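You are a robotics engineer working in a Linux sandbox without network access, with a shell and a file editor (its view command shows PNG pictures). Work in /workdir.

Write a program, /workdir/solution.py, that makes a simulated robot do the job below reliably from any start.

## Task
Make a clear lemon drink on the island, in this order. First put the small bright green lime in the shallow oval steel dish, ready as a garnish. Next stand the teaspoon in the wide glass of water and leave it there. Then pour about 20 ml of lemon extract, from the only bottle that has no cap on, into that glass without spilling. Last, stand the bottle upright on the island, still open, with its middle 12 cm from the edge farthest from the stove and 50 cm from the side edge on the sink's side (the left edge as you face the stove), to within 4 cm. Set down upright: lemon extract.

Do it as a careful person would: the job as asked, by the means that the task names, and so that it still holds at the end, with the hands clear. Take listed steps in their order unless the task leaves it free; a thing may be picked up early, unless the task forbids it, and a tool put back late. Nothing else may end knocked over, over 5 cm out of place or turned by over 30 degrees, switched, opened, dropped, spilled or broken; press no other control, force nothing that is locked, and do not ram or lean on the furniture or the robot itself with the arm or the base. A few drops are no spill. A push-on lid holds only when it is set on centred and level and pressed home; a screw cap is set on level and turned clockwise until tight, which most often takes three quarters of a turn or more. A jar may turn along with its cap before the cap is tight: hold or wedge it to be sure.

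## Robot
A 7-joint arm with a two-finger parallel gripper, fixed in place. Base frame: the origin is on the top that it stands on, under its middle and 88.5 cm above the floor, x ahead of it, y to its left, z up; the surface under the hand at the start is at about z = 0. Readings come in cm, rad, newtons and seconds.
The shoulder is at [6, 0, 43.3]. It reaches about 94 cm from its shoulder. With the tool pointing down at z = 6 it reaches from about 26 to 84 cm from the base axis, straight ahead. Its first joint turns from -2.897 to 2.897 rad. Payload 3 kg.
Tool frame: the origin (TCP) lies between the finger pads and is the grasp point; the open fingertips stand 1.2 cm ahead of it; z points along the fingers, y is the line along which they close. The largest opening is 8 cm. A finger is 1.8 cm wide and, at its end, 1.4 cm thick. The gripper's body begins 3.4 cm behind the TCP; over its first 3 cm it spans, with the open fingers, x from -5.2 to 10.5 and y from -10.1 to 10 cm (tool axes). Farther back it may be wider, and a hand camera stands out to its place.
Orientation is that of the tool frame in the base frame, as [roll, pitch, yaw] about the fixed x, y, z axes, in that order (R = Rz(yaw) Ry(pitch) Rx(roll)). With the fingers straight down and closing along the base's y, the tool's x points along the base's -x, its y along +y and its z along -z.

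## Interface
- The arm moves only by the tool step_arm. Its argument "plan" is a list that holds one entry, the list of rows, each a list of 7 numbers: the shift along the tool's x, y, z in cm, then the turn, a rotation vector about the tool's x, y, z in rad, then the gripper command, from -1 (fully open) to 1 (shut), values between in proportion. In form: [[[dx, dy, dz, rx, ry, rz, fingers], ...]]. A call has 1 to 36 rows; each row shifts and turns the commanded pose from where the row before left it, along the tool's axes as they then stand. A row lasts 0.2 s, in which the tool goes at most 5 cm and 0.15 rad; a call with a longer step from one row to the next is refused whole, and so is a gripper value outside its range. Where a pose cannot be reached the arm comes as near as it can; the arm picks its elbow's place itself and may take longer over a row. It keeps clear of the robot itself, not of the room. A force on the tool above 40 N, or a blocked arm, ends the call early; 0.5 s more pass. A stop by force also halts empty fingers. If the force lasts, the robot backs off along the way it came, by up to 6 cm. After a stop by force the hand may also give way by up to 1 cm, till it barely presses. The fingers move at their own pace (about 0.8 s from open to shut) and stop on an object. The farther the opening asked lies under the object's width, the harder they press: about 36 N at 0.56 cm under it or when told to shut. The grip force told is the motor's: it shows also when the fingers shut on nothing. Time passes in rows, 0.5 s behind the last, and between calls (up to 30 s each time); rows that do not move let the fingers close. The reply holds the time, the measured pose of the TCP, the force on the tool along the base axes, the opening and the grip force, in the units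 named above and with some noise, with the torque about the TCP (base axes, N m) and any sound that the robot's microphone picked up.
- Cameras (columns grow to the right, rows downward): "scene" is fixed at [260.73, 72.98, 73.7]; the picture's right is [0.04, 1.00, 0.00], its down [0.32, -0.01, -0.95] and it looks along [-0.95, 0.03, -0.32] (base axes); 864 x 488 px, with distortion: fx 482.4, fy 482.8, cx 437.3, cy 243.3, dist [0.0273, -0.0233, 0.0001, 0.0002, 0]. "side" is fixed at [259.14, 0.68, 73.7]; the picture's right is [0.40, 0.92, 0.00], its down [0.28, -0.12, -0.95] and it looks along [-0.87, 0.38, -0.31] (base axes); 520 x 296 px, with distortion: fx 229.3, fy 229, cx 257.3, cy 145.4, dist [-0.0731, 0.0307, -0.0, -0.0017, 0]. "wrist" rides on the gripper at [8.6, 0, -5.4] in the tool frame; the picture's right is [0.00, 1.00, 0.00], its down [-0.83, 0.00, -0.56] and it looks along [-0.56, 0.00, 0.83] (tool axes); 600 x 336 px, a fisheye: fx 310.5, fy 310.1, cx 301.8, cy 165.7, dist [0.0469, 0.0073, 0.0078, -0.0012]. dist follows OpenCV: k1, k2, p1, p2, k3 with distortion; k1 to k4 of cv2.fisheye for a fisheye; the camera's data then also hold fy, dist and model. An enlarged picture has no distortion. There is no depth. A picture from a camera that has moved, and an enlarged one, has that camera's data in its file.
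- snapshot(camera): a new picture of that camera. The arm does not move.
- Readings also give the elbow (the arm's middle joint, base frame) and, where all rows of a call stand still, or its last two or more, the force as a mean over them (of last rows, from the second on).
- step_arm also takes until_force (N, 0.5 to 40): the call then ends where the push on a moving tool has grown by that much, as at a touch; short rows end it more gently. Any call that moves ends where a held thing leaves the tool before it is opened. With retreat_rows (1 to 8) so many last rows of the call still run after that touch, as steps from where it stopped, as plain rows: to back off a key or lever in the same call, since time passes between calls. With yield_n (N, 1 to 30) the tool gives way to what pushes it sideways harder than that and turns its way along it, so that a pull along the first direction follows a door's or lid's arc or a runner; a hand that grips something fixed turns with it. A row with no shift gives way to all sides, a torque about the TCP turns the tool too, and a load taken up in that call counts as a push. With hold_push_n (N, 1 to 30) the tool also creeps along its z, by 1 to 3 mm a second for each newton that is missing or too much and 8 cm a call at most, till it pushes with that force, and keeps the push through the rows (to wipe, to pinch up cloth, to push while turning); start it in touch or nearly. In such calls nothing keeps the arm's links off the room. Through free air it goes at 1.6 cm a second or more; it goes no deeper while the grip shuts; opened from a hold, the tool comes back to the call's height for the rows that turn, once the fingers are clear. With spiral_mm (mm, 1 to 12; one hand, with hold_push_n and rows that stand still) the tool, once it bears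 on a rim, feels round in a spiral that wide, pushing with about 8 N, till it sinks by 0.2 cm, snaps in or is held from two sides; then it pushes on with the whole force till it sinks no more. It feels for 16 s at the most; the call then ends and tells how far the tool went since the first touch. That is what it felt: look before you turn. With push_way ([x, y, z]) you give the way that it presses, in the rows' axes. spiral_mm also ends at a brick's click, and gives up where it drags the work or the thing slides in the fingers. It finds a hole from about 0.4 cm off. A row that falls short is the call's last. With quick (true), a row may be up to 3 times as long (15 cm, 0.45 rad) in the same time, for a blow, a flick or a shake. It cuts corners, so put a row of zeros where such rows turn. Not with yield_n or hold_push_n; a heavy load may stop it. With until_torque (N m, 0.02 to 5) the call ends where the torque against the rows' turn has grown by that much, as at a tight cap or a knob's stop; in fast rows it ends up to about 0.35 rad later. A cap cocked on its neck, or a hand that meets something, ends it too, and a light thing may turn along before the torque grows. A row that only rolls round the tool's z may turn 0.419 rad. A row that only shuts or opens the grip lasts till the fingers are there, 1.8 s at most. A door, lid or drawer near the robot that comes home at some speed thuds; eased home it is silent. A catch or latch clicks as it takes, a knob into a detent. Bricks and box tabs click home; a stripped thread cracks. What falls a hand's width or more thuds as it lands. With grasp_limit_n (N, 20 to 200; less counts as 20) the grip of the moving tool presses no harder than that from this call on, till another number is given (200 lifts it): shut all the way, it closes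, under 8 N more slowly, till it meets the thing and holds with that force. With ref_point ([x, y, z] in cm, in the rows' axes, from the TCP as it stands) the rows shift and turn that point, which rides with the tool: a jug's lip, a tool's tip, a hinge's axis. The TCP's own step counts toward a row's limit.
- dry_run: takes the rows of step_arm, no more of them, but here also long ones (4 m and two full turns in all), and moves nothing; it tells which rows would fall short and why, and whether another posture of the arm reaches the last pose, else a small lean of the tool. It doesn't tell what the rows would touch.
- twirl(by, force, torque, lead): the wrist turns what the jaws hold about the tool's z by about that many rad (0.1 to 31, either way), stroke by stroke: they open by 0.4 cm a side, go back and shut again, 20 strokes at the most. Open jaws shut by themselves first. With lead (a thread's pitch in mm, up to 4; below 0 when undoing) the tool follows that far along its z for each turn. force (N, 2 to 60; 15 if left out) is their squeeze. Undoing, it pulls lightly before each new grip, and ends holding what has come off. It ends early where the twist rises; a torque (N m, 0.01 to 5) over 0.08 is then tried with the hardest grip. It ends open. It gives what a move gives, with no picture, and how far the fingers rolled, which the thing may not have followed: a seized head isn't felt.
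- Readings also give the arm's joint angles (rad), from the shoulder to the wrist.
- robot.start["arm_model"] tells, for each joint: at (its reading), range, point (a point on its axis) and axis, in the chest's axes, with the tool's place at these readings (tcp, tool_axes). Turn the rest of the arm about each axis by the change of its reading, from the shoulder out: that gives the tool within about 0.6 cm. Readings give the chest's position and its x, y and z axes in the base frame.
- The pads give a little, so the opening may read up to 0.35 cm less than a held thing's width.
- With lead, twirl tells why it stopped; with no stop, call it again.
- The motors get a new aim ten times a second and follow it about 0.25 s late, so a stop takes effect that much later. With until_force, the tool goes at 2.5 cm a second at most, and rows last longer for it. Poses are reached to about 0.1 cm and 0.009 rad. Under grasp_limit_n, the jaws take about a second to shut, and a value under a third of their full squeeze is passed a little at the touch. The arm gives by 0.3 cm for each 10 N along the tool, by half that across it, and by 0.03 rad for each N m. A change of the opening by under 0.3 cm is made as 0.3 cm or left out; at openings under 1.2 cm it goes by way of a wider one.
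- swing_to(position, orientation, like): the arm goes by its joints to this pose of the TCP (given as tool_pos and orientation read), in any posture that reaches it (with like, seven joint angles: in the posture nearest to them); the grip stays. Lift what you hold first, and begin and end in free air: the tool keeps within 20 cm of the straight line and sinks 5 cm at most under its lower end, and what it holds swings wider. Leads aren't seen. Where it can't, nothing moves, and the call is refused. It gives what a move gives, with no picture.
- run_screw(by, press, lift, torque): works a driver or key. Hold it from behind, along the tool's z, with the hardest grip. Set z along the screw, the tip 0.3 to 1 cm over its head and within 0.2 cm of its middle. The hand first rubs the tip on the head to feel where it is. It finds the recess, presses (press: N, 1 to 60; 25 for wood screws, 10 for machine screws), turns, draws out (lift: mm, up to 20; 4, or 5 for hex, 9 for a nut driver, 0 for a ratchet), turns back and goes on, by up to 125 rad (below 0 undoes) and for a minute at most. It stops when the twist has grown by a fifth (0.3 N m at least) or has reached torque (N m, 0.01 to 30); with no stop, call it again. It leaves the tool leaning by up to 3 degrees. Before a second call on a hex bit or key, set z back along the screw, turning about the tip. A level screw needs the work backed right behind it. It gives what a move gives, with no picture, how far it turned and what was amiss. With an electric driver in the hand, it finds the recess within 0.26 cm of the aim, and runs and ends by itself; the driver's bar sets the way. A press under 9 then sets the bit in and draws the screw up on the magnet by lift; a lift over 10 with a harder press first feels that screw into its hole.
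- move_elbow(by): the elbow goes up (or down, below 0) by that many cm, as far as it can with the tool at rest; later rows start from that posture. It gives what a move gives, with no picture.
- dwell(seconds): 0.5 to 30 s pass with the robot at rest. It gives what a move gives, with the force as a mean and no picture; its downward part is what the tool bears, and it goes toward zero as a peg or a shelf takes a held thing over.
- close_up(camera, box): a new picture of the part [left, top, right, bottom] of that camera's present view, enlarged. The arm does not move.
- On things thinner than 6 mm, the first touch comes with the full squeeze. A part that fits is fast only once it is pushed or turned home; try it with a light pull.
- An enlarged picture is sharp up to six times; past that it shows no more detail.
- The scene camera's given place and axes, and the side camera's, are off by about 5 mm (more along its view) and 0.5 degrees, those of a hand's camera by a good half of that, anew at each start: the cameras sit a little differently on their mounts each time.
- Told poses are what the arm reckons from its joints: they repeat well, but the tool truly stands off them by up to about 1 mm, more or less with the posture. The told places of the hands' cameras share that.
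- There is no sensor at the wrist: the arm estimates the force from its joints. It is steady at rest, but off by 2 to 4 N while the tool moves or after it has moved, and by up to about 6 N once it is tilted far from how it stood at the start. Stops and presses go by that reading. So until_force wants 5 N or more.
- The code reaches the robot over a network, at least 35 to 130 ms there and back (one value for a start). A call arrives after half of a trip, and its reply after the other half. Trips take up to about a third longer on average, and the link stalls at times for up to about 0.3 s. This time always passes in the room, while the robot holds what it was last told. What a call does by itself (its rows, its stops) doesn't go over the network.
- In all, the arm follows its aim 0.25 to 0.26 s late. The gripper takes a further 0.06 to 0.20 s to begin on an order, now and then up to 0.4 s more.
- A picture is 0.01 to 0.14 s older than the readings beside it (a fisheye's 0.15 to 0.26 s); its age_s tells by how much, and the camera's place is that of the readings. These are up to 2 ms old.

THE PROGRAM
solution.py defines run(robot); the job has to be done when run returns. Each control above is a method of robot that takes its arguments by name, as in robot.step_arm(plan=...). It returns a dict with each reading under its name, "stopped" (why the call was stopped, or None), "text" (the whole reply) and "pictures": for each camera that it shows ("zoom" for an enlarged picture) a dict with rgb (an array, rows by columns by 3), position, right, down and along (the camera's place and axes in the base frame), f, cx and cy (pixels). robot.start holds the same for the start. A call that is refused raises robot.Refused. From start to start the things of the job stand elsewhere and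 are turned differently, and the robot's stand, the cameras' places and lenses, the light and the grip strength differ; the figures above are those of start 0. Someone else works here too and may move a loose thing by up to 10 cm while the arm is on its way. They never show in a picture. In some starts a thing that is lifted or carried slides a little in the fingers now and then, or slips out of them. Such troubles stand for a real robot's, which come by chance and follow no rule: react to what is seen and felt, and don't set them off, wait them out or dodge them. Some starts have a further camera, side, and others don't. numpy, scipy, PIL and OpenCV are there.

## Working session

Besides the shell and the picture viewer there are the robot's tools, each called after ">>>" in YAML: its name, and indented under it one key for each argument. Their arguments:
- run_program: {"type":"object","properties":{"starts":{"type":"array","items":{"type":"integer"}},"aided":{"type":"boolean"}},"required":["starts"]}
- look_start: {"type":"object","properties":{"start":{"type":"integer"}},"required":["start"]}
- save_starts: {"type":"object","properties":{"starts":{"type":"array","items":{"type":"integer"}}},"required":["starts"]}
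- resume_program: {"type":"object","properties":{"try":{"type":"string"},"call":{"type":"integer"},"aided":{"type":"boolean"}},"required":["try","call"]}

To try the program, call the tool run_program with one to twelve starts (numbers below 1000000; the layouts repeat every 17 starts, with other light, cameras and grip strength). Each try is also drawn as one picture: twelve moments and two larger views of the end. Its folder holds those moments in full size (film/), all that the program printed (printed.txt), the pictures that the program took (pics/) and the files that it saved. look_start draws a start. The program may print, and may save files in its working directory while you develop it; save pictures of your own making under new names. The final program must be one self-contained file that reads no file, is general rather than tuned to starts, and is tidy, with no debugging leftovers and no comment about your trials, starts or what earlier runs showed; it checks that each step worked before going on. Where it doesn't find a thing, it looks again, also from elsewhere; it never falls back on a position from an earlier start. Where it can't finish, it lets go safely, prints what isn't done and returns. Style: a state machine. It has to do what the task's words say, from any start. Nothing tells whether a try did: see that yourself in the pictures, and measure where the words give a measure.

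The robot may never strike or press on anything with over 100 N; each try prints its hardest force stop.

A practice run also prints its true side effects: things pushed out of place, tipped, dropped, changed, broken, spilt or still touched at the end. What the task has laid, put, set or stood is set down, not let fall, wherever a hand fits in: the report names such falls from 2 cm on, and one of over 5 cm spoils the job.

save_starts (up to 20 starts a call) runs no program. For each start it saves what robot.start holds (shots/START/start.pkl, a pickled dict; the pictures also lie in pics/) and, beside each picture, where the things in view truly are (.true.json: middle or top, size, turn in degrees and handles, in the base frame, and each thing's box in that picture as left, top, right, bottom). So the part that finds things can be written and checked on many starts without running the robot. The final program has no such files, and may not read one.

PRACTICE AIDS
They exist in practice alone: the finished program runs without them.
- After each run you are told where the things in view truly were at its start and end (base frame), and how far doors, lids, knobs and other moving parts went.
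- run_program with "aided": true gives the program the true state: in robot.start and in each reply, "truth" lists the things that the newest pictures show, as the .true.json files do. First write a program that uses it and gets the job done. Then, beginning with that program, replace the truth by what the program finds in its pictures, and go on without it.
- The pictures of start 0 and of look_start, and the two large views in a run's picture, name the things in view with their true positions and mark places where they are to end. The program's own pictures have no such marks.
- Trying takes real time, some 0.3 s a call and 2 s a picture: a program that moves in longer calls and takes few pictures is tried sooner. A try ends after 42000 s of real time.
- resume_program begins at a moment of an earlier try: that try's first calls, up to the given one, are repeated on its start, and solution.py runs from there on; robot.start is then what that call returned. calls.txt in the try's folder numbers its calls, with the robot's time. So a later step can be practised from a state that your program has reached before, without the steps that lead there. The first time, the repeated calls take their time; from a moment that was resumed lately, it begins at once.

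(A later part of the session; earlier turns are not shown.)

```bash
cd /workdir && ls && wc -l src/*.py solution.py
```

```text
__pycache__
a.txt
b.txt
build.sh
dev
lg.sh
mont.py
pics
runs
shots
solution.py
src
start0
t1.py
t10.py
t11.py
t12.py
t13.py
t14.py
t15.py
t16.py
t17.py
t18.py
t19.py
t2.py
t20.py
t21.py
t22.py
t23.py
t24.py
t24b.py
t25.py
t3.py
t4.py
t5.py
t6.py
t7.py
t8.py
t9.py
tab.py
v
   131 src/a_head.py
   173 src/b_arm.py
   497 src/c_see.py
   178 src/d_plan.py
   518 src/e_job.py
    91 src/z_debug.py
  1588 solution.py
  3176 total
```

```bash
cd /workdir && cat src/a_head.py src/b_arm.py
```

```text
"""Makes a lemon drink: lime into the dish, spoon into the glass, 20 ml of extract, bottle set down.

Everything is found with the wrist camera. Lengths are in cm and angles in rad, in the base frame.
"""
import itertools
import math
from collections import Counter, namedtuple

import cv2
import numpy as np
from scipy import ndimage
from scipy.optimize import minimize
from scipy.spatial.transform import Rotation

# What the task asks for.
DOSE_ML = 20.0
GOAL_FROM_SIDE, GOAL_FROM_FAR, GOAL_TOLERANCE = 50.0, 12.0, 4.0

# Shapes of the things.
LIME_AXES, LIME_HEIGHT = (2.95, 2.4), 4.6
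DISH_AXES, DISH_HEIGHT, DISH_FLOOR = (6.7, 4.55), 1.8, 0.4
SPOON_LENGTH = 14.0
GLASS_RADIUS, GLASS_HEIGHT, GLASS_FLOOR = 3.88, 9.2, 0.9
BOTTLE_RADIUS, BOTTLE_SHOULDER, BOTTLE_HEIGHT = 2.4, 7.4, 10.7
NECK_RADIUS, NECK_START, LABEL = 1.15, 9.05, (1.6, 5.85)
SMALL_GLASS_RADIUS, SMALL_GLASS_HEIGHT = 2.25, 5.6
TALLEST = 12.0

# Balls (x, y, z, radius) that cover a thing as it rests on the top; the spoon's bowl lies along x.
BALLS = {
    "lime": np.array([(0, 0, LIME_HEIGHT / 2, 2.7)]),
    "spoon": np.array([(x, 0, z, radius) for x, z, radius in (
        (-6.3, 0.2, 0.7), (-4.8, 0.2, 0.7), (-3.2, 0.45, 0.7), (-1.6, 0.75, 0.7), (0.0, 1.0, 0.7),
        (1.6, 1.25, 0.7), (3.6, 0.8, 1.4), (5.2, 0.8, 1.4), (6.2, 0.9, 0.8))]),
    "bottle": np.array([(1.7 * math.cos(a), 1.7 * math.sin(a), 0.7, 0.8) for a in np.arange(8) * math.pi / 4]
                       + [(0, 0, z, radius) for z, radius in (
                           (2.4, 2.45), (4.5, 2.45), (6.6, 2.45), (8.3, 1.7), (9.8, 1.4))])}

# The hand, in the tool frame.
CAMERA_PLACE = np.array([8.6, 0.0, -5.4])
CAMERA_AXIS = np.array([-0.56, 0.0, 0.83])
FULL_OPENING = 8.0

UP = np.array([0.0, 0.0, 1.0])


class Trouble(Exception):
    """A step did not go as planned; the message tells how."""


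# ---------------------------------------------------------------- geometry

def rotation(vector):
    return Rotation.from_rotvec(vector).as_matrix()


def rotation_vector(matrix):
    return Rotation.from_matrix(matrix).as_rotvec()


def bearing(angle):
    return np.array([math.cos(angle), math.sin(angle), 0.0])


def point(xy, z):
    return np.array([xy[0], xy[1], z], float)


def wrap(angle):
    return (angle + math.pi) % (2 * math.pi) - math.pi


def degrees(start, stop, step):
    return np.radians(np.arange(start, stop, step))


def tool_frame(heading, pitch):
    """Fingers along the heading and pitch below level, closing level, the camera on top."""
    z = bearing(heading) * math.cos(pitch) - UP * math.sin(pitch)
    x = bearing(heading) * math.sin(pitch) + UP * math.cos(pitch)
    return np.column_stack([x, np.cross(z, x), z])


def heading_of(R):
    return math.atan2(R[1, 1], R[0, 1]) + math.pi / 2


def pitch_of(R):
    return math.atan2(-R[2, 2], R[:, 2] @ bearing(heading_of(R)))


def circle(centre, radius, z, angles):
    radius, z = np.asarray(radius)[..., None], np.asarray(z)[..., None]
    return np.stack(np.broadcast_arrays(centre[0] + radius * np.cos(angles),
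                                        centre[1] + radius * np.sin(angles), z), -1)


def lattice(*axes):
    return np.stack(np.meshgrid(*axes), -1).reshape(-1, len(axes))


def box(low, high):
    return lattice(*zip(low, high))


# A straight move to place p and orientation R; twist says which way round the vertical it turns.
Leg = namedtuple("Leg", "p R twist", defaults=(0.0,))


def sweep(start, leg, step, turn, eased=False):
    """Poses along a leg, at most step cm and turn rad apart."""
    rest = rotation_vector(rotation(-leg.twist * UP) @ leg.R @ start.R.T)
    angle = math.hypot(abs(leg.twist) + abs(rest[2]), np.linalg.norm(rest[:2]))
    count = max(np.linalg.norm(leg.p - start.p) / step, angle / turn)
    count = max(1, math.ceil(count * (1.3 if eased else 1)))
    t = np.arange(1, count + 1)[:, None] / count
    if eased:
        t = 0.4 * t + 0.6 * t * t * (3 - 2 * t)
    return start.p + t * (leg.p - start.p), rotation(t * leg.twist * UP) @ rotation(t * rest) @ start.R


def trace(start, legs, step, turn, eased=False):
    parts = [sweep(a, b, step, turn, eased) for a, b in zip([start, *legs], legs)]
    return np.concatenate([p for p, _ in parts]), np.concatenate([r for _, r in parts])


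def aimed(R, target, distance):
    """The tool place from which the camera faces the target at that distance."""
    return target - R @ (CAMERA_PLACE + distance * CAMERA_AXIS)


# ---------------------------------------------------------------- the arm

class Kinematics:
    """Forward and inverse kinematics for many postures at once."""

    def __init__(self, start):
        model, chest = start["arm_model"], np.array(start["chest position"])
        self.zero = np.array(model["at"])
        self.low, self.high = np.array(model["range"]).T
        self.points = np.array(model["point"]) + chest
        self.axes = np.array(model["axis"]) / np.linalg.norm(model["axis"], axis=1)[:, None]
        self.tcp = np.array(model["tcp"]) + chest
        self.tool = Rotation.from_matrix(np.array(model["tool_axes"]).T).as_matrix()
        self.shoulder = self.points[0]

    def forward(self, q):
        """Tool places and orientations, and each joint's point and axis."""
        R, t = np.tile(np.eye(3), (len(q), 1, 1)), np.zeros((len(q), 3))
        points, axes = [], []
        for j, (origin, axis) in enumerate(zip(self.points, self.axes)):
            points.append(R @ origin + t)
            axes.append(R @ axis)
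            R = R @ rotation((q[:, j, None] - self.zero[j]) * axis)
            t = points[-1] - R @ origin
        return R @ self.tcp + t, R @ self.tool, np.stack(points, 1), np.stack(axes, 1)

    def solve(self, q, p, R, rounds, relax=0.0):
        """Postures near q for the poses, their misses in cm, and their Jacobians."""
        for done in range(rounds + 1):
            tcp, tool, points, axes = self.forward(q)
            error = np.hstack([(p - tcp) / 30, rotation_vector(R @ tool.transpose(0, 2, 1))])
            Jt = np.concatenate([np.cross(axes, tcp[:, None] - points) / 30, axes], 2)
            J = Jt.transpose(0, 2, 1)
            if done == rounds:
                return q, 30 * np.linalg.norm(error, axis=1), J
            inverse = Jt @ np.linalg.inv(J @ Jt + 1e-3 * np.eye(6))
            wish = -relax * ((2 * q - self.low - self.high) / (self.high - self.low)) ** 5
            wish[:, 2] -= 0.5 * relax * q[:, 2]
            step = wish + (inverse @ (error[..., None] - J @ wish[..., None]))[..., 0]
            step *= np.minimum(1, 0.4 / (np.abs(step).max(1, keepdims=True) + 1e-9))
            q = np.clip(q + step, self.low, self.high)

    def too_far(self, p, R):
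        """Whether the wrist of that tool pose lies beyond the stretched arm."""
        wrist, shoulder = (self.points[5] - self.tcp) @ self.tool, (self.shoulder - p) @ R
        span = np.linalg.norm(self.points[[1, 5]] - self.points[3], axis=1).sum()
        return math.hypot(math.hypot(*shoulder[:2]) - math.hypot(*wrist[:2]), shoulder[2] - wrist[2]) > span

    def strain(self, q, J):
        """A cost for coming near a joint's limit or a singular posture."""
        margin = np.minimum(q - self.low, self.high - q).min(1)
        agility = np.linalg.svd(J, compute_uv=False)[:, -1]
        return 12 * np.maximum(0.35 - margin, 0) + 25 * np.maximum(0.2 - agility, 0)

    def natural(self, p, R):
        """An easy elbow-up posture for each pose."""
        azimuth = np.arctan2(*(p - self.shoulder).T[1::-1])
        wrists = list(itertools.product((-1.5, 0.0, 1.5), (-2.4, 0.6)))
        seeds = np.array([[a, 0.5, 0, 1.9, q5, 0.9, q7] for a in azimuth for q5, q7 in wrists])
        n = len(wrists)
        q, miss, J = self.solve(seeds, np.repeat(p, n, 0), np.repeat(R, n, 0), 30, relax=0.2)
        cost = 20 * miss + self.strain(q, J) + np.abs(q[:, 2]) + 0.2 * np.abs(q[:, 4])
        return q.reshape(-1, n, 7)[np.arange(len(p)), cost.reshape(-1, n).argmin(1)]


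class Load(namedtuple("Load", "name width p R")):
    """What the hand holds: its name, its width, and its own frame within the tool frame."""

    @classmethod
    def taken(cls, name, width, tool, seen):
        """A thing on the top, centred by the fingers. Its x axis lies along the tool's heading or against it."""
        heading = heading_of(tool.R)
        if name == "spoon" and math.cos(seen.angle - heading) < 0:
            heading += math.pi
        return cls(name, width, (point(seen.xy, 0) - tool.p) @ tool.R * [1, 0, 1], tool.R.T @ rotation(heading * UP))

    def frame(self, tool):
        return Leg(tool.p + tool.R @ self.p, tool.R @ self.R)

    @property
    def balls(self):
        balls = BALLS[self.name]
        return np.column_stack([self.p + balls[:, :3] @ self.R.T, balls[:, 3]])

    def put(self, own, place, R):
        """The tool pose that turns the thing to R and brings its own point to the place."""
        tool = R @ self.R.T
        return Leg(place - R @ own - tool @ self.p, tool)


class Arm:
    """Moves the tool and keeps the latest readings."""

    def __init__(self, robot):
        self.robot = robot
        self.kinematics = Kinematics(robot.start)
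        self.grip = -1.0
        self.load = None
        self.note(robot.start)

    def note(self, reply):
        self.pose = Leg(np.array(reply["tool_pos"], float),
                        Rotation.from_euler("xyz", reply["orientation"]).as_matrix())
        self.joints = np.array(reply["joint angles"], float)
        self.opening = reply["opening"]
        if self.load and self.opening < 0.5 * self.load.width:
            name, self.load = self.load.name, None
            raise Trouble(f"the {name} slipped out of the fingers")
        return reply

    def rows(self, places, frames):
        before = np.concatenate([[self.pose.R], frames[:-1]]).transpose(0, 2, 1)
        shifts = (before @ np.diff(places, axis=0, prepend=[self.pose.p])[..., None])[..., 0]
        return np.column_stack([shifts, rotation_vector(before @ frames),
                                np.full(len(places), self.grip)]).tolist()

    def follow(self, places, frames, **options):
        """Runs through the poses; gives the reason if the robot stops early."""
        for first in range(0, len(places), 36):
            part = slice(first, first + 36)
            reply = self.note(self.robot.step_arm(plan=[self.rows(places[part], frames[part])], **options))
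            if reply["stopped"]:
                return reply["stopped"]
            if np.linalg.norm(self.pose.p - places[part][-1]) > 1.0:
                return "the arm fell short"
        return None

    def move(self, legs, pace=1.0):
        """A move through free air."""
        stopped = self.follow(*trace(self.pose, legs, 4.2 * pace, 0.13 * pace, eased=True))
        if stopped:
            raise Trouble(stopped)

    def feel(self, leg, step):
        """A move in small steps that ends at a touch; gives how far short of the leg's end it stopped."""
        self.follow(*sweep(self.pose, leg, step, 0.02), until_force=7.0)
        return float(np.linalg.norm(self.pose.p - leg.p))

    def swing(self, leg, posture):
        angles = Rotation.from_matrix(leg.R).as_euler("xyz")
        reply = self.note(self.robot.swing_to(position=leg.p.tolist(), orientation=angles.tolist(),
                                              like=posture.tolist()))
        if reply["stopped"]:
            raise Trouble(reply["stopped"])

    def reaches(self, legs):
        """Asks the robot whether it can run the legs from where it stands."""
        for coarse in (1, 1.5, 2.5, 4, 8):
            places, frames = trace(self.pose, legs, 6.0 * coarse, 0.25 * coarse)
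            if len(places) <= 36:
                break
        return "every row is in reach" in self.robot.dry_run(plan=[self.rows(places, frames)])["text"]

    def fingers(self, width, **options):
        self.grip = float(np.clip(1 - 2 * width / FULL_OPENING, -1, 1))
        self.note(self.robot.step_arm(plan=[[[0, 0, 0, 0, 0, 0, self.grip]] * 2], **options))

    def wait(self, seconds):
        self.note(self.robot.dwell(seconds=seconds))

    def look(self, settle=0.5, at_load=False):
        """A wrist picture with the fingers masked out, and also the load unless it is to be looked at."""
        self.wait(settle)
        cam = self.robot.snapshot(camera="wrist")["pictures"]["wrist"]
        half = self.opening / 2
        hidden = [box(low, high) * [1, side, 1] for side in (-1, 1) for low, high in (
            ((-1.2, half - 0.2, -1.2), (1.1, half + 1.6, 1.4)), ((-1.3, half + 0.2, -3.4), (1.2, half + 2.8, -0.8)))]
        if self.load and not at_load:
            shell = Rotation.create_group("I").apply(np.ones(3) / math.sqrt(3))
            hidden += [ball[:3] + ball[3] * shell for ball in self.load.balls]
        return View(cam, [self.pose.p + points @ self.pose.R.T for points in hidden])
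```

```bash
cd /workdir && cat src/c_see.py
```

```text
# ---------------------------------------------------------------- seeing

def project(cam, points):
    """Pixels of base-frame points in a fisheye or an enlarged (pinhole) picture."""
    d = np.asarray(points, float) - cam["position"]
    x, y, z = d @ cam["right"], d @ cam["down"], d @ cam["along"]
    if cam.get("model") == "fisheye":
        r = np.hypot(x, y) + 1e-9
        t = np.arctan2(r, z)
        k, t2 = cam["dist"], np.minimum(t * t, 2.0)
        scale = t * (1 + t2 * (k[0] + t2 * (k[1] + t2 * (k[2] + t2 * k[3])))) / r
    else:
        scale = 1 / np.maximum(z, 1e-3)
    return np.stack([cam["cx"] + cam["f"] * x * scale,
                     cam["cy"] + cam.get("fy", cam["f"]) * y * scale], -1)


def pixel_rays(cam):
    """Base-frame direction of every pixel of a fisheye picture."""
    height, width = cam["rgb"].shape[:2]
    x, y = np.meshgrid((np.arange(width) - cam["cx"]) / cam["f"],
                       (np.arange(height) - cam["cy"]) / cam["fy"])
    r = np.hypot(x, y) + 1e-9
    t = np.linspace(0, 1.4, 200)
    k = cam["dist"]
    t = np.interp(r, t * (1 + k[0] * t**2 + k[1] * t**4 + k[2] * t**6 + k[3] * t**8), t)
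    side = np.sin(t) / r
    return (np.stack([x * side, y * side, np.cos(t)], -1)
            @ np.array([cam["right"], cam["down"], cam["along"]]))


def lookup(image, pixels):
    """Bilinear samples of an image; zero outside it."""
    flat = np.asarray(pixels, np.float32).reshape(-1, 2)
    padded = np.pad(flat, ((0, -len(flat) % 1024), (0, 0))).reshape(-1, 1024, 2)
    values = cv2.remap(image, padded, None, cv2.INTER_LINEAR)
    return values.reshape(-1)[:len(flat)].reshape(np.shape(pixels)[:-1])


def blur(image, sigma):
    return cv2.GaussianBlur(np.asarray(image, np.float32), (0, 0), sigma)


def ramp(values, low, high):
    return np.clip((values - low) / (high - low), 0, 1).astype(np.float32)


class Grid:
    """A regular raster over a rectangle of the base frame; rows run along y."""

    def __init__(self, low, high, cell):
        self.low, self.cell = np.array(low, float), cell
        self.x, self.y = np.meshgrid(np.arange(low[0], high[0], cell),
                                     np.arange(low[1], high[1], cell))
        self.free = np.ones(self.x.shape, bool)

    @classmethod
    def around(cls, centre, half, cell):
        return cls(np.array(centre[:2]) - half, np.array(centre[:2]) + half, cell)

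    def at(self, z):
        return np.stack([self.x, self.y, np.full_like(self.x, z)], -1)

    def near(self, xy, radius):
        return np.hypot(self.x - xy[0], self.y - xy[1]) < radius

    def kernel_axes(self, half):
        n = int(half / self.cell) + 1
        return np.meshgrid(np.arange(-n, n + 1) * self.cell, np.arange(-n, n + 1) * self.cell)

    def peak(self, score):
        i = np.unravel_index(np.argmax(np.where(self.free, score, -1)), score.shape)
        return np.array([self.x[i], self.y[i]]), float(score[i])


class Island:
    """The corner between the edge farthest from the stove and the edge on the sink's side."""

    def __init__(self, corner, turn):
        self.corner = np.array(corner, float)
        self.axes = np.array([[math.cos(turn), math.sin(turn)], [-math.sin(turn), math.cos(turn)]])

    def place(self, from_side, from_far):
        return self.corner + np.array([from_side, from_far]) @ self.axes

    def inset(self, points):
        """How far points lie inside the two edges."""
        return ((np.asarray(points)[..., :2] - self.corner) @ self.axes.T).min(-1)


class View:
    """A wrist picture, with maps of what in it differs from the bare wooden top."""

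    def __init__(self, cam, hidden):
        self.cam = cam
        self.edges = None
        logs = np.log(blur(cam["rgb"], 0.7) + 4)
        self.light = logs[..., 1].copy()
        self.red = logs[..., 0] - logs[..., 1]
        self.yellow = logs[..., 1] - logs[..., 2]
        self.clear = np.ones(self.light.shape, np.float32)
        for points in hidden:
            outline = cv2.convexHull(np.round(project(cam, points)).astype(np.int32))
            cv2.fillConvexPoly(self.clear, outline, 0)
        self.clear = cv2.erode(self.clear, np.ones((9, 9), np.uint8), borderValue=0)

    def compare_with_wood(self, island):
        rays = pixel_rays(self.cam)
        origin = self.cam["position"]
        reach = origin[2] / np.maximum(-rays[..., 2], 1e-3)
        inset = island.inset(origin + rays * reach[..., None])
        on_top = (self.clear > 0) & (inset > 0.7) & (reach < 90)
        wood = on_top & (self.red > 0) & (self.yellow > 0.12) & (self.yellow < 0.6)
        if wood.sum() < 500:
            wood = self.clear > 0
        wood &= self.light >= np.percentile(self.light[wood], 45)
        self.wood_light = np.median(self.light[wood])
        self.redder = self.red - np.median(self.red[wood])
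        self.yellower = self.yellow - np.median(self.yellow[wood])
        self.tint = np.hypot((blur(self.redder, 0.8) - 0.25 * blur(self.yellower, 0.8)) / 0.05,
                             blur(self.yellower, 0.8) / 0.15)
        wood = on_top & (self.tint < 0.8)
        wood &= self.light > np.percentile(self.light[self.clear > 0], 90) - 0.75
        spread = 2.0 * self.cam["f"] / origin[2]
        for slack in (0.03, 0.06, 0.09, None):
            level = sum(weight * blur(self.light * wood, spread * k) for k, weight in ((1, 1), (3, 0.02)))
            level /= sum(weight * blur(wood, spread * k) for k, weight in ((1, 1), (3, 0.02))) + 1e-6
            if slack:
                wood = on_top & (self.tint < 0.8) & (self.light > level - slack) & (level > 1)
        level = np.where(level > 1, level, self.wood_light)
        unlike_wood = ramp(np.abs(level - self.light), 0.1, 0.3)
        unlike_floor = ramp(self.light - level, -0.75, -0.55)
        unlike = np.minimum(np.where(inset > -0.8, unlike_wood, 1), np.where(inset < 0.8, unlike_floor, 1))
        self.stuff = np.maximum(unlike, ramp(self.tint, 0.8, 1.6) * (inset > 0) + ramp(self.tint, 1.4, 2.2) * (inset <= 0))
        self.board = ramp(self.redder, 0.03, 0.08) * ramp(self.redder, 0.6, 0.45) * ramp(self.yellower, 0.25, 0.15)
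        self.green = ramp(-self.redder, 0.14, 0.24) * ramp(self.yellower, 0.15, 0.35)
        self.grey = ramp(-self.yellower, 0.07, 0.17) * ramp(-self.redder, -0.02, 0.03)
        return self

    def read(self, name, points):
        return lookup(getattr(self, name), project(self.cam, points))


def blend(views, name, points):
    """Mean of a map over the views that show the points; less where only one of several does."""
    total = weight = 0
    for view in views:
        pixels = project(view.cam, points)
        seen = lookup(view.clear, pixels)
        total = total + seen * lookup(getattr(view, name), pixels)
        weight = weight + seen
    return (total / np.maximum(weight, min(2, len(views)))).astype(np.float32)


def correlate(image, kernel):
    return cv2.filter2D(np.asarray(image, np.float32), -1, np.asarray(kernel, np.float32),
                        borderType=cv2.BORDER_CONSTANT)


def contrast_kernel(inside, outside):
    return inside / inside.sum() - outside / outside.sum()


def match_turned(grid, image, kernel_at, half, angles):
    """Best place, turn and score of a template that is drawn along its own x axis."""
    x, y = grid.kernel_axes(half)
    best = (None, 0.0, -np.inf)
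    for angle in angles:
        c, s = math.cos(angle), math.sin(angle)
        xy, score = grid.peak(correlate(image, kernel_at(c * x + s * y, c * y - s * x)))
        if score > best[2]:
            best = (xy, float(angle), score)
    return best


def find_island(views):
    """Fits the two edges where bright wood gives way to the floor."""
    def edge(points, inward):
        total = weight = 0
        for view in views:
            inner, outer = points + 0.35 * inward, points - 0.35 * inward
            beyond = points - 2.0 * inward
            seen = view.read("clear", inner) * view.read("clear", beyond) > 0.99
            drop = np.minimum(view.read("light", inner) - view.read("light", outer),
                              view.read("light", inner) - view.read("light", beyond))
            wooden = view.read("yellow", inner) > 0.12
            total = total + (np.clip(drop, 0, 0.8) * seen * wooden).sum(-1)
            weight = weight + seen.sum(-1)
        return total / (weight + 10)

    def line(offsets, along, run, inward):
        return offsets[:, None, None] * inward + along[None, :, None] * run

    best = (0, None)
    for turn in degrees(-4, 4.1, 0.5):
        run, inward = rotation([0, 0, turn]).T[:2]
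        offsets = np.arange(-100, -30, 0.2)
        scores = edge(line(offsets, np.arange(-5, 60, 1.0), run, inward), inward)
        if scores.max() > best[0]:
            best = (scores.max(), (turn, offsets[scores.argmax()]))
    if best[0] < 0.25:
        return None
    turn, far = best[1]
    run, inward = rotation([0, 0, turn]).T[:2]
    offsets = np.arange(-45, 0, 0.2)
    scores = edge(line(offsets, far + np.arange(2, 28, 0.5), inward, run), run)
    if scores.max() < 0.25:
        return None
    return Island((offsets[scores.argmax()] * run + far * inward)[:2], turn)


Sighting = namedtuple("Sighting", "xy angle score")


def lime_kernel(x, y):
    r = np.hypot(x / 2.8, y / 2.35)
    return contrast_kernel(ramp(r, 1.05, 0.9), 1.0 * ((r > 1.05) & (r < 1.5)))


def find_lime(views, grid):
    green = blend(views, "green", grid.at(LIME_HEIGHT / 2))
    return Sighting(*match_turned(grid, green, lime_kernel, 4.5, degrees(0, 180, 15)))


def dish_kernel(x, y):
    r = np.hypot(x / DISH_AXES[0], y / DISH_AXES[1])
    return contrast_kernel(1.0 * ((r < 1) & (r > 0.55)), 1.0 * ((r > 1.02) & (r < 1.3)))


def find_dish(views, grid):
    points = grid.at(DISH_HEIGHT - 0.3)
    steel = (blend(views, "grey", points) + blend(views, "stuff", points)) / 2
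    return Sighting(*match_turned(grid, steel, dish_kernel, 9, degrees(0, 180, 10)))


def spoon_kernel(x, y):
    bowl = (np.hypot((x - 4.8) / 2.25, y / 1.4) - 1) * 1.5
    handle = np.hypot(x - np.clip(x, -6.6, 3), y) - 0.35
    gap = np.minimum(bowl, handle)
    parts = [(ramp(bowl, 0.1, -0.1), (gap > 0.35) & (gap < 1.5) & (x > 2)),
             (ramp(handle, 0.1, -0.1) * (x < 2), (gap > 0.35) & (gap < 1.5) & (x <= 2))]
    return sum(contrast_kernel(inside, 1.0 * outside) for inside, outside in parts) / 2


def find_spoon(views, grid):
    """The angle points from the handle to the bowl."""
    stuff = blend(views, "stuff", grid.at(0.7))
    _, angle, _ = match_turned(grid, stuff, spoon_kernel, 9, degrees(0, 360, 5))
    return Sighting(*match_turned(grid, stuff, spoon_kernel, 9, angle + degrees(-4, 5, 1)))


def ring_evidence(view, grid, z, radius):
    """How well edges in the view follow a level circle round each cell, and how much of it shows."""
    points = grid.at(z)
    seen = cv2.erode(view.read("clear", points), np.ones((5, 5), np.uint8)) > 0.99
    energy = strength = 0
    for name, gain in (("light", 1.0), ("yellow", 1.5)):
        dy, dx = np.gradient(blur(view.read(name, points), 0.7) * gain, grid.cell)
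        energy = energy + (dx + 1j * dy) ** 2
        strength = strength + dx * dx + dy * dy
    energy = energy * seen / (strength + 0.3 ** 2)
    x, y = grid.kernel_axes(radius + 0.6)
    ring = np.exp(-0.5 * ((np.hypot(x, y) - radius) / 0.18) ** 2)
    ring /= ring.sum()
    double = 2 * np.arctan2(y, x)
    fit = correlate(energy.real, ring * np.cos(double)) + correlate(energy.imag, ring * np.sin(double))
    return fit, correlate(seen, ring)


def find_glass(views, grid, radius=GLASS_RADIUS, height=GLASS_HEIGHT):
    """A round rim with nothing coloured inside it."""
    fits, shown = zip(*(ring_evidence(view, grid, height - 0.1, radius - 0.12) for view in views))
    score = sum(fits) / np.maximum(sum(shown), 0.7 if len(views) == 1 else 1.5)
    disc = np.hypot(*grid.kernel_axes(radius)) < radius - 0.4
    hue = correlate(ramp(blend(views, "tint", grid.at(height)), 1.5, 2.5), disc / disc.sum())
    xy, score = grid.peak(score * (1 - hue))
    return Sighting(xy, 0.0, score)


def edge_evidence(view, curves):
    """How well edges in the view run along curves (..., points, 3), and how much of them shows."""
    if view.edges is None:
        energy = strength = 0
        for image in (view.light, 1.5 * view.yellow):
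            dy, dx = np.gradient(blur(image, 1.2))
            energy = energy + (dx + 1j * dy) ** 2
            strength = strength + dx * dx + dy * dy
        energy = energy / (strength + 0.018 ** 2)
        view.edges = [blur(part, 1.0) for part in (energy.real, energy.imag)]
    pixels = project(view.cam, curves)
    along = np.gradient(pixels, axis=-2)
    double = 2 * np.arctan2(along[..., 1], along[..., 0])
    seen = lookup(view.clear, pixels)
    fit = -lookup(view.edges[0], pixels) * np.cos(double) - lookup(view.edges[1], pixels) * np.sin(double)
    return (fit * seen).mean(-1), seen.mean(-1)


def bottle_evidence(view, places):
    """How well an upright bottle at each place (..., 3) fits the edges in a view, and how much of it shows."""
    away = places - view.cam["position"]
    distance = np.linalg.norm(away[..., :2], axis=-1, keepdims=True)
    toward = np.arctan2(-away[..., 1], -away[..., 0])[..., None]

    def curve(radius, z, angle):
        radius, z, angle = np.broadcast_arrays(radius, z, toward + angle)
        return places[..., None, :] + np.stack([radius * np.cos(angle), radius * np.sin(angle), z], -1)

    flank = np.arccos(np.minimum(BOTTLE_RADIUS / np.maximum(distance, 1e-3), 1))
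    aslant = min(1.0, float(distance.mean()) / 10)
    parts = [(weight * aslant, curve(radius, heights, side * flank)) for side in (-1, 1) for weight, radius, heights in (
        (1.0, BOTTLE_RADIUS - 0.05, np.linspace(0.6, BOTTLE_SHOULDER, 12)),
        (0.3, NECK_RADIUS - 0.08, np.linspace(NECK_START, BOTTLE_HEIGHT, 4)))]
    parts += [(0.4, curve(BOTTLE_RADIUS, z, np.linspace(-1.1, 1.1, 9))) for z in (0.3, *LABEL)]
    parts.append((0.5, curve(NECK_RADIUS - 0.1, BOTTLE_HEIGHT, degrees(0, 360, 30))))
    return sum(weight * np.array(edge_evidence(view, points)) for weight, points in parts) / sum(w for w, _ in parts)


def find_bottle_outline(views, xy, half=3.0):
    """The best fit of a bottle's outline near xy."""
    for half, cell in ((half, 0.25), (0.3, 0.06)):
        grid = Grid.around(xy, half, cell)
        fit, shown = sum(bottle_evidence(view, grid.at(0.0)) for view in views)
        xy, score = grid.peak(fit / np.maximum(shown, 0.7 if len(views) == 1 else 2.0))
    return Sighting(xy, 0.0, score)


def find_bottle(views, grid):
    """Of all that has a bottle's outline, the one whose top is as see-through as it is without a cap."""
    x, y = grid.kernel_axes(4.0)
    r = np.hypot(x, y)
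    body = np.mean([blend(views, "stuff", grid.at(z)) for z in (1.5, 3.0, 4.5)], 0)
    blobs = correlate(body, contrast_kernel(ramp(r, 2.45, 2.25), 1.0 * ((r > 2.7) & (r < 3.9))))
    found = []
    for _ in range(14):
        xy, _ = grid.peak(blobs)
        blobs[grid.near(xy, 4.0)] = -1
        seen = find_bottle_outline(views, xy, 2.0)
        top = circle(seen.xy, [0.4, 0.9], BOTTLE_HEIGHT, degrees(0, 360, 45))
        cap = ramp(blend(views, "tint", top), 1.0, 2.0).mean()
        cap = max(cap, ramp(blend(views, "tint", top * [1, 1, 0.15]), 1.6, 2.6).mean())
        found.append(seen._replace(score=seen.score * (1 - cap)))
    return max(found, key=lambda seen: seen.score)


def handle_line(xy, angle, lean, along):
    """Points of a spoon that leans on the glass's rim towards the angle, counted from the rim."""
    rest = point(xy, GLASS_HEIGHT) + (GLASS_RADIUS - 0.4) * bearing(angle)
    return rest + np.asarray(along)[:, None] * (math.sin(lean) * bearing(angle) + math.cos(lean) * UP)


def find_standing_spoon(views, xy):
    """The handle that sticks out of the glass; the angle is the way it leans."""
    best = Sighting(xy, 0.0, -np.inf)
    for angle, lean in itertools.product(degrees(0, 360, 2), degrees(22, 40, 4)):
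        line = handle_line(xy, angle, lean, np.linspace(0.6, 3.2, 10))
        aside = 0.95 * bearing(angle + math.pi / 2)
        on, left, right = blend(views, "stuff", np.array([line, line + aside, line - aside]))
        score = float(np.mean(on - (left + right) / 2))
        if score > best.score:
            best = Sighting(xy, angle, score)
    return best


# Each thing's finder, and the least score at which it counts as seen.
FINDERS = {"lime": (find_lime, 0.45), "dish": (find_dish, 0.35), "spoon": (find_spoon, 0.4),
           "glass": (find_glass, 0.14), "bottle": (find_bottle, 0.28)}
HANDLE_SHOWS = 0.42


def find_things(views, grid):
    """All five things. The harder ones are sought only where the easier ones are not."""
    things = {}

    def seek(name):
        finder, least = FINDERS[name]
        things[name] = finder(views, grid)
        if things[name].score < least:
            raise Trouble(f"the {name} does not show")

    for names in (("lime", "dish", "glass"), ("bottle",)):
        for name in names:
            seek(name)
        for name in names:
            grid.free &= ~grid.near(things[name].xy, 5.0)
    handle = find_standing_spoon(views, things["glass"].xy)
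    if handle.score > HANDLE_SHOWS:
        things["standing spoon"] = handle
    else:
        seek("spoon")
    return things


def water_radius(z):
    return 3.0 + 0.07 * z


def water_between(low, high):
    return math.pi * water_radius((low + high) / 2) ** 2 * (high - low)


def hue_across(view, middles, radii, profile, sigma):
    """How well the hue across level circles follows a profile of (offset, weight)."""
    hue = blur(2 * view.red + view.yellow, sigma)
    total, seen = 0, True
    for offset, weight in profile:
        ring = circle(middles.T[:2, :, None], radii + offset, middles[:, 2], degrees(0, 360, 2))
        pixels = project(view.cam, ring)
        total, seen = total + weight * lookup(hue, pixels), seen & (lookup(view.clear, pixels) > 0.99)
    return (np.clip(total, -0.1, 0.4) * seen).sum(-1) / np.maximum(seen.sum(-1), 90)


def find_water(view, xy, error=0.0):
    """From close above: the middle of the water's surface, in a view that overstates heights by the error."""
    middle = point(xy, 6.7 + error)
    for half, cell, width in ((1.5, 0.15, 0.14), (0.24, 0.04, 0.05), (0.06, 0.01, 0.04), (0.016, 0.004, 0.04)):
        middles = middle + lattice(*[np.arange(-half, half + cell / 2, cell)] * 3)
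        radii = water_radius(middles[:, 2] - error)
        scores = hue_across(view, middles, radii, ((-width, -1), (width, 1)), 25 * width)
        middle = middles[scores.argmax()]
    if scores.max() < 0.08 or np.linalg.norm(middle[:2] - xy) > 1.3:
        raise Trouble("the water does not show below the bottle")
    return middle - error * UP


def height_error(view, xy):
    """By how much the view overstates the height of the glass's rim."""
    errors = np.arange(-1.3, 1.3, 0.01)
    middles = point(xy, GLASS_HEIGHT - 0.1) + errors[:, None] * UP
    profile = ((-0.17, 0.5), (-0.06, -0.5), (0.06, -0.5), (0.17, 0.5))
    scores = hue_across(view, middles, np.array(GLASS_RADIUS - 0.115), profile, 1.5)
    if scores.max() < 0.05:
        raise Trouble("the glass's rim does not show")
    return errors[scores.argmax()]


def outline_fit(view, frame, curves, shifts):
    """How well curves, given in a frame, fit the edges in the view at each shift."""
    fit, shown = np.mean([edge_evidence(view, frame.p + (curve + shifts[:, None]) @ frame.R.T)
                          for curve in curves], 0)
    return fit / np.maximum(shown, 0.5)


def glass_stands_at(view, xy):
    """From close beside it: whether the glass's rim and flanks are at xy."""
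    away = view.cam["position"][:2] - xy
    heights = np.linspace(3.0, GLASS_HEIGHT - 0.3, 20)
    radii = water_radius(heights) + 0.22
    curves = [circle((0, 0), GLASS_RADIUS - 0.1, GLASS_HEIGHT - 0.1, degrees(0, 360, 10))]
    for side in (-1, 1):
        angles = math.atan2(away[1], away[0]) + side * np.arccos(np.minimum(radii / np.linalg.norm(away), 1))
        curves.append(np.column_stack([radii * np.cos(angles), radii * np.sin(angles), heights]))
    shifts = lattice(*[np.arange(-1.2, 1.21, 0.08)] * 2, np.arange(-0.75, 0.76, 0.15))
    return outline_fit(view, Leg(point(xy, 0), np.eye(3)), curves, shifts).max() > 0.45


def has_slid(view, name, frame):
    """Whether the held spoon or bottle clearly shows elsewhere than in the frame where it was taken."""
    angles = degrees(0, 360, 12)
    if name == "spoon":
        x, y = np.cos(angles), np.sin(angles)
        curves, least, margin = [np.column_stack([4.75 + 2.25 * x, 1.42 * y, 1.15 - 0.2 * x])], 0.42, 0.2
    else:
        curves, least, margin = [circle((0, 0), radius - wall, z, angles) for wall in (0, 0.21) for radius, z in (
            (NECK_RADIUS, BOTTLE_HEIGHT), (NECK_RADIUS, NECK_START), (BOTTLE_RADIUS, BOTTLE_SHOULDER - 0.07))], 0, 0.05
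    shifts = lattice(np.arange(-1.0, 1.21, 0.05), np.arange(-0.6, 0.61, 0.05), np.arange(-3.5, 1.11, 0.15))
    scores = outline_fit(view, frame, curves, shifts)
    in_place = scores[shifts[:, 2] > (-1.5 if name == "spoon" else -0.9)].max()
    return in_place < max(least, scores.max() - margin)


def height_map(views, grid, known):
    """Tops of the other things on the island, from their outlines. Known ones are left out."""
    masks = []
    for view in views:
        mask = view.clear.copy()
        for x, y, radius, top in known:
            shell = circle((x, y), radius + 0.5, [0.0, top], degrees(0, 360, 30)).reshape(-1, 3)
            if ((shell - view.cam["position"]) @ view.cam["along"]).min() > 0:
                cv2.fillConvexPoly(mask, cv2.convexHull(np.round(project(view.cam, shell)).astype(np.int32)), 0)
        masks.append(mask)
    heights = np.zeros(grid.x.shape, np.float32)
    feet = np.zeros(grid.x.shape, bool)
    for z in np.arange(0.75, TALLEST, 0.5):
        least, count = np.ones_like(heights), 0
        for view, mask in zip(views, masks):
            pixels = project(view.cam, grid.at(z))
            seen = lookup(mask, pixels) > 0.99
            solid = lookup(view.stuff, pixels) * (1 - (z > 3.0) * lookup(view.board, pixels))
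            least = np.where(seen, np.minimum(least, solid), least)
            count = count + seen
        layer = np.uint8(blur(least * (count >= 2), 0.7) > 0.5)
        layer = cv2.morphologyEx(layer, cv2.MORPH_OPEN, np.ones((3, 3), np.uint8)) > 0
        heights[layer] = z + 0.25
        feet |= layer & (z < 4.5)
    return heights * ndimage.binary_dilation(feet, iterations=3)
```

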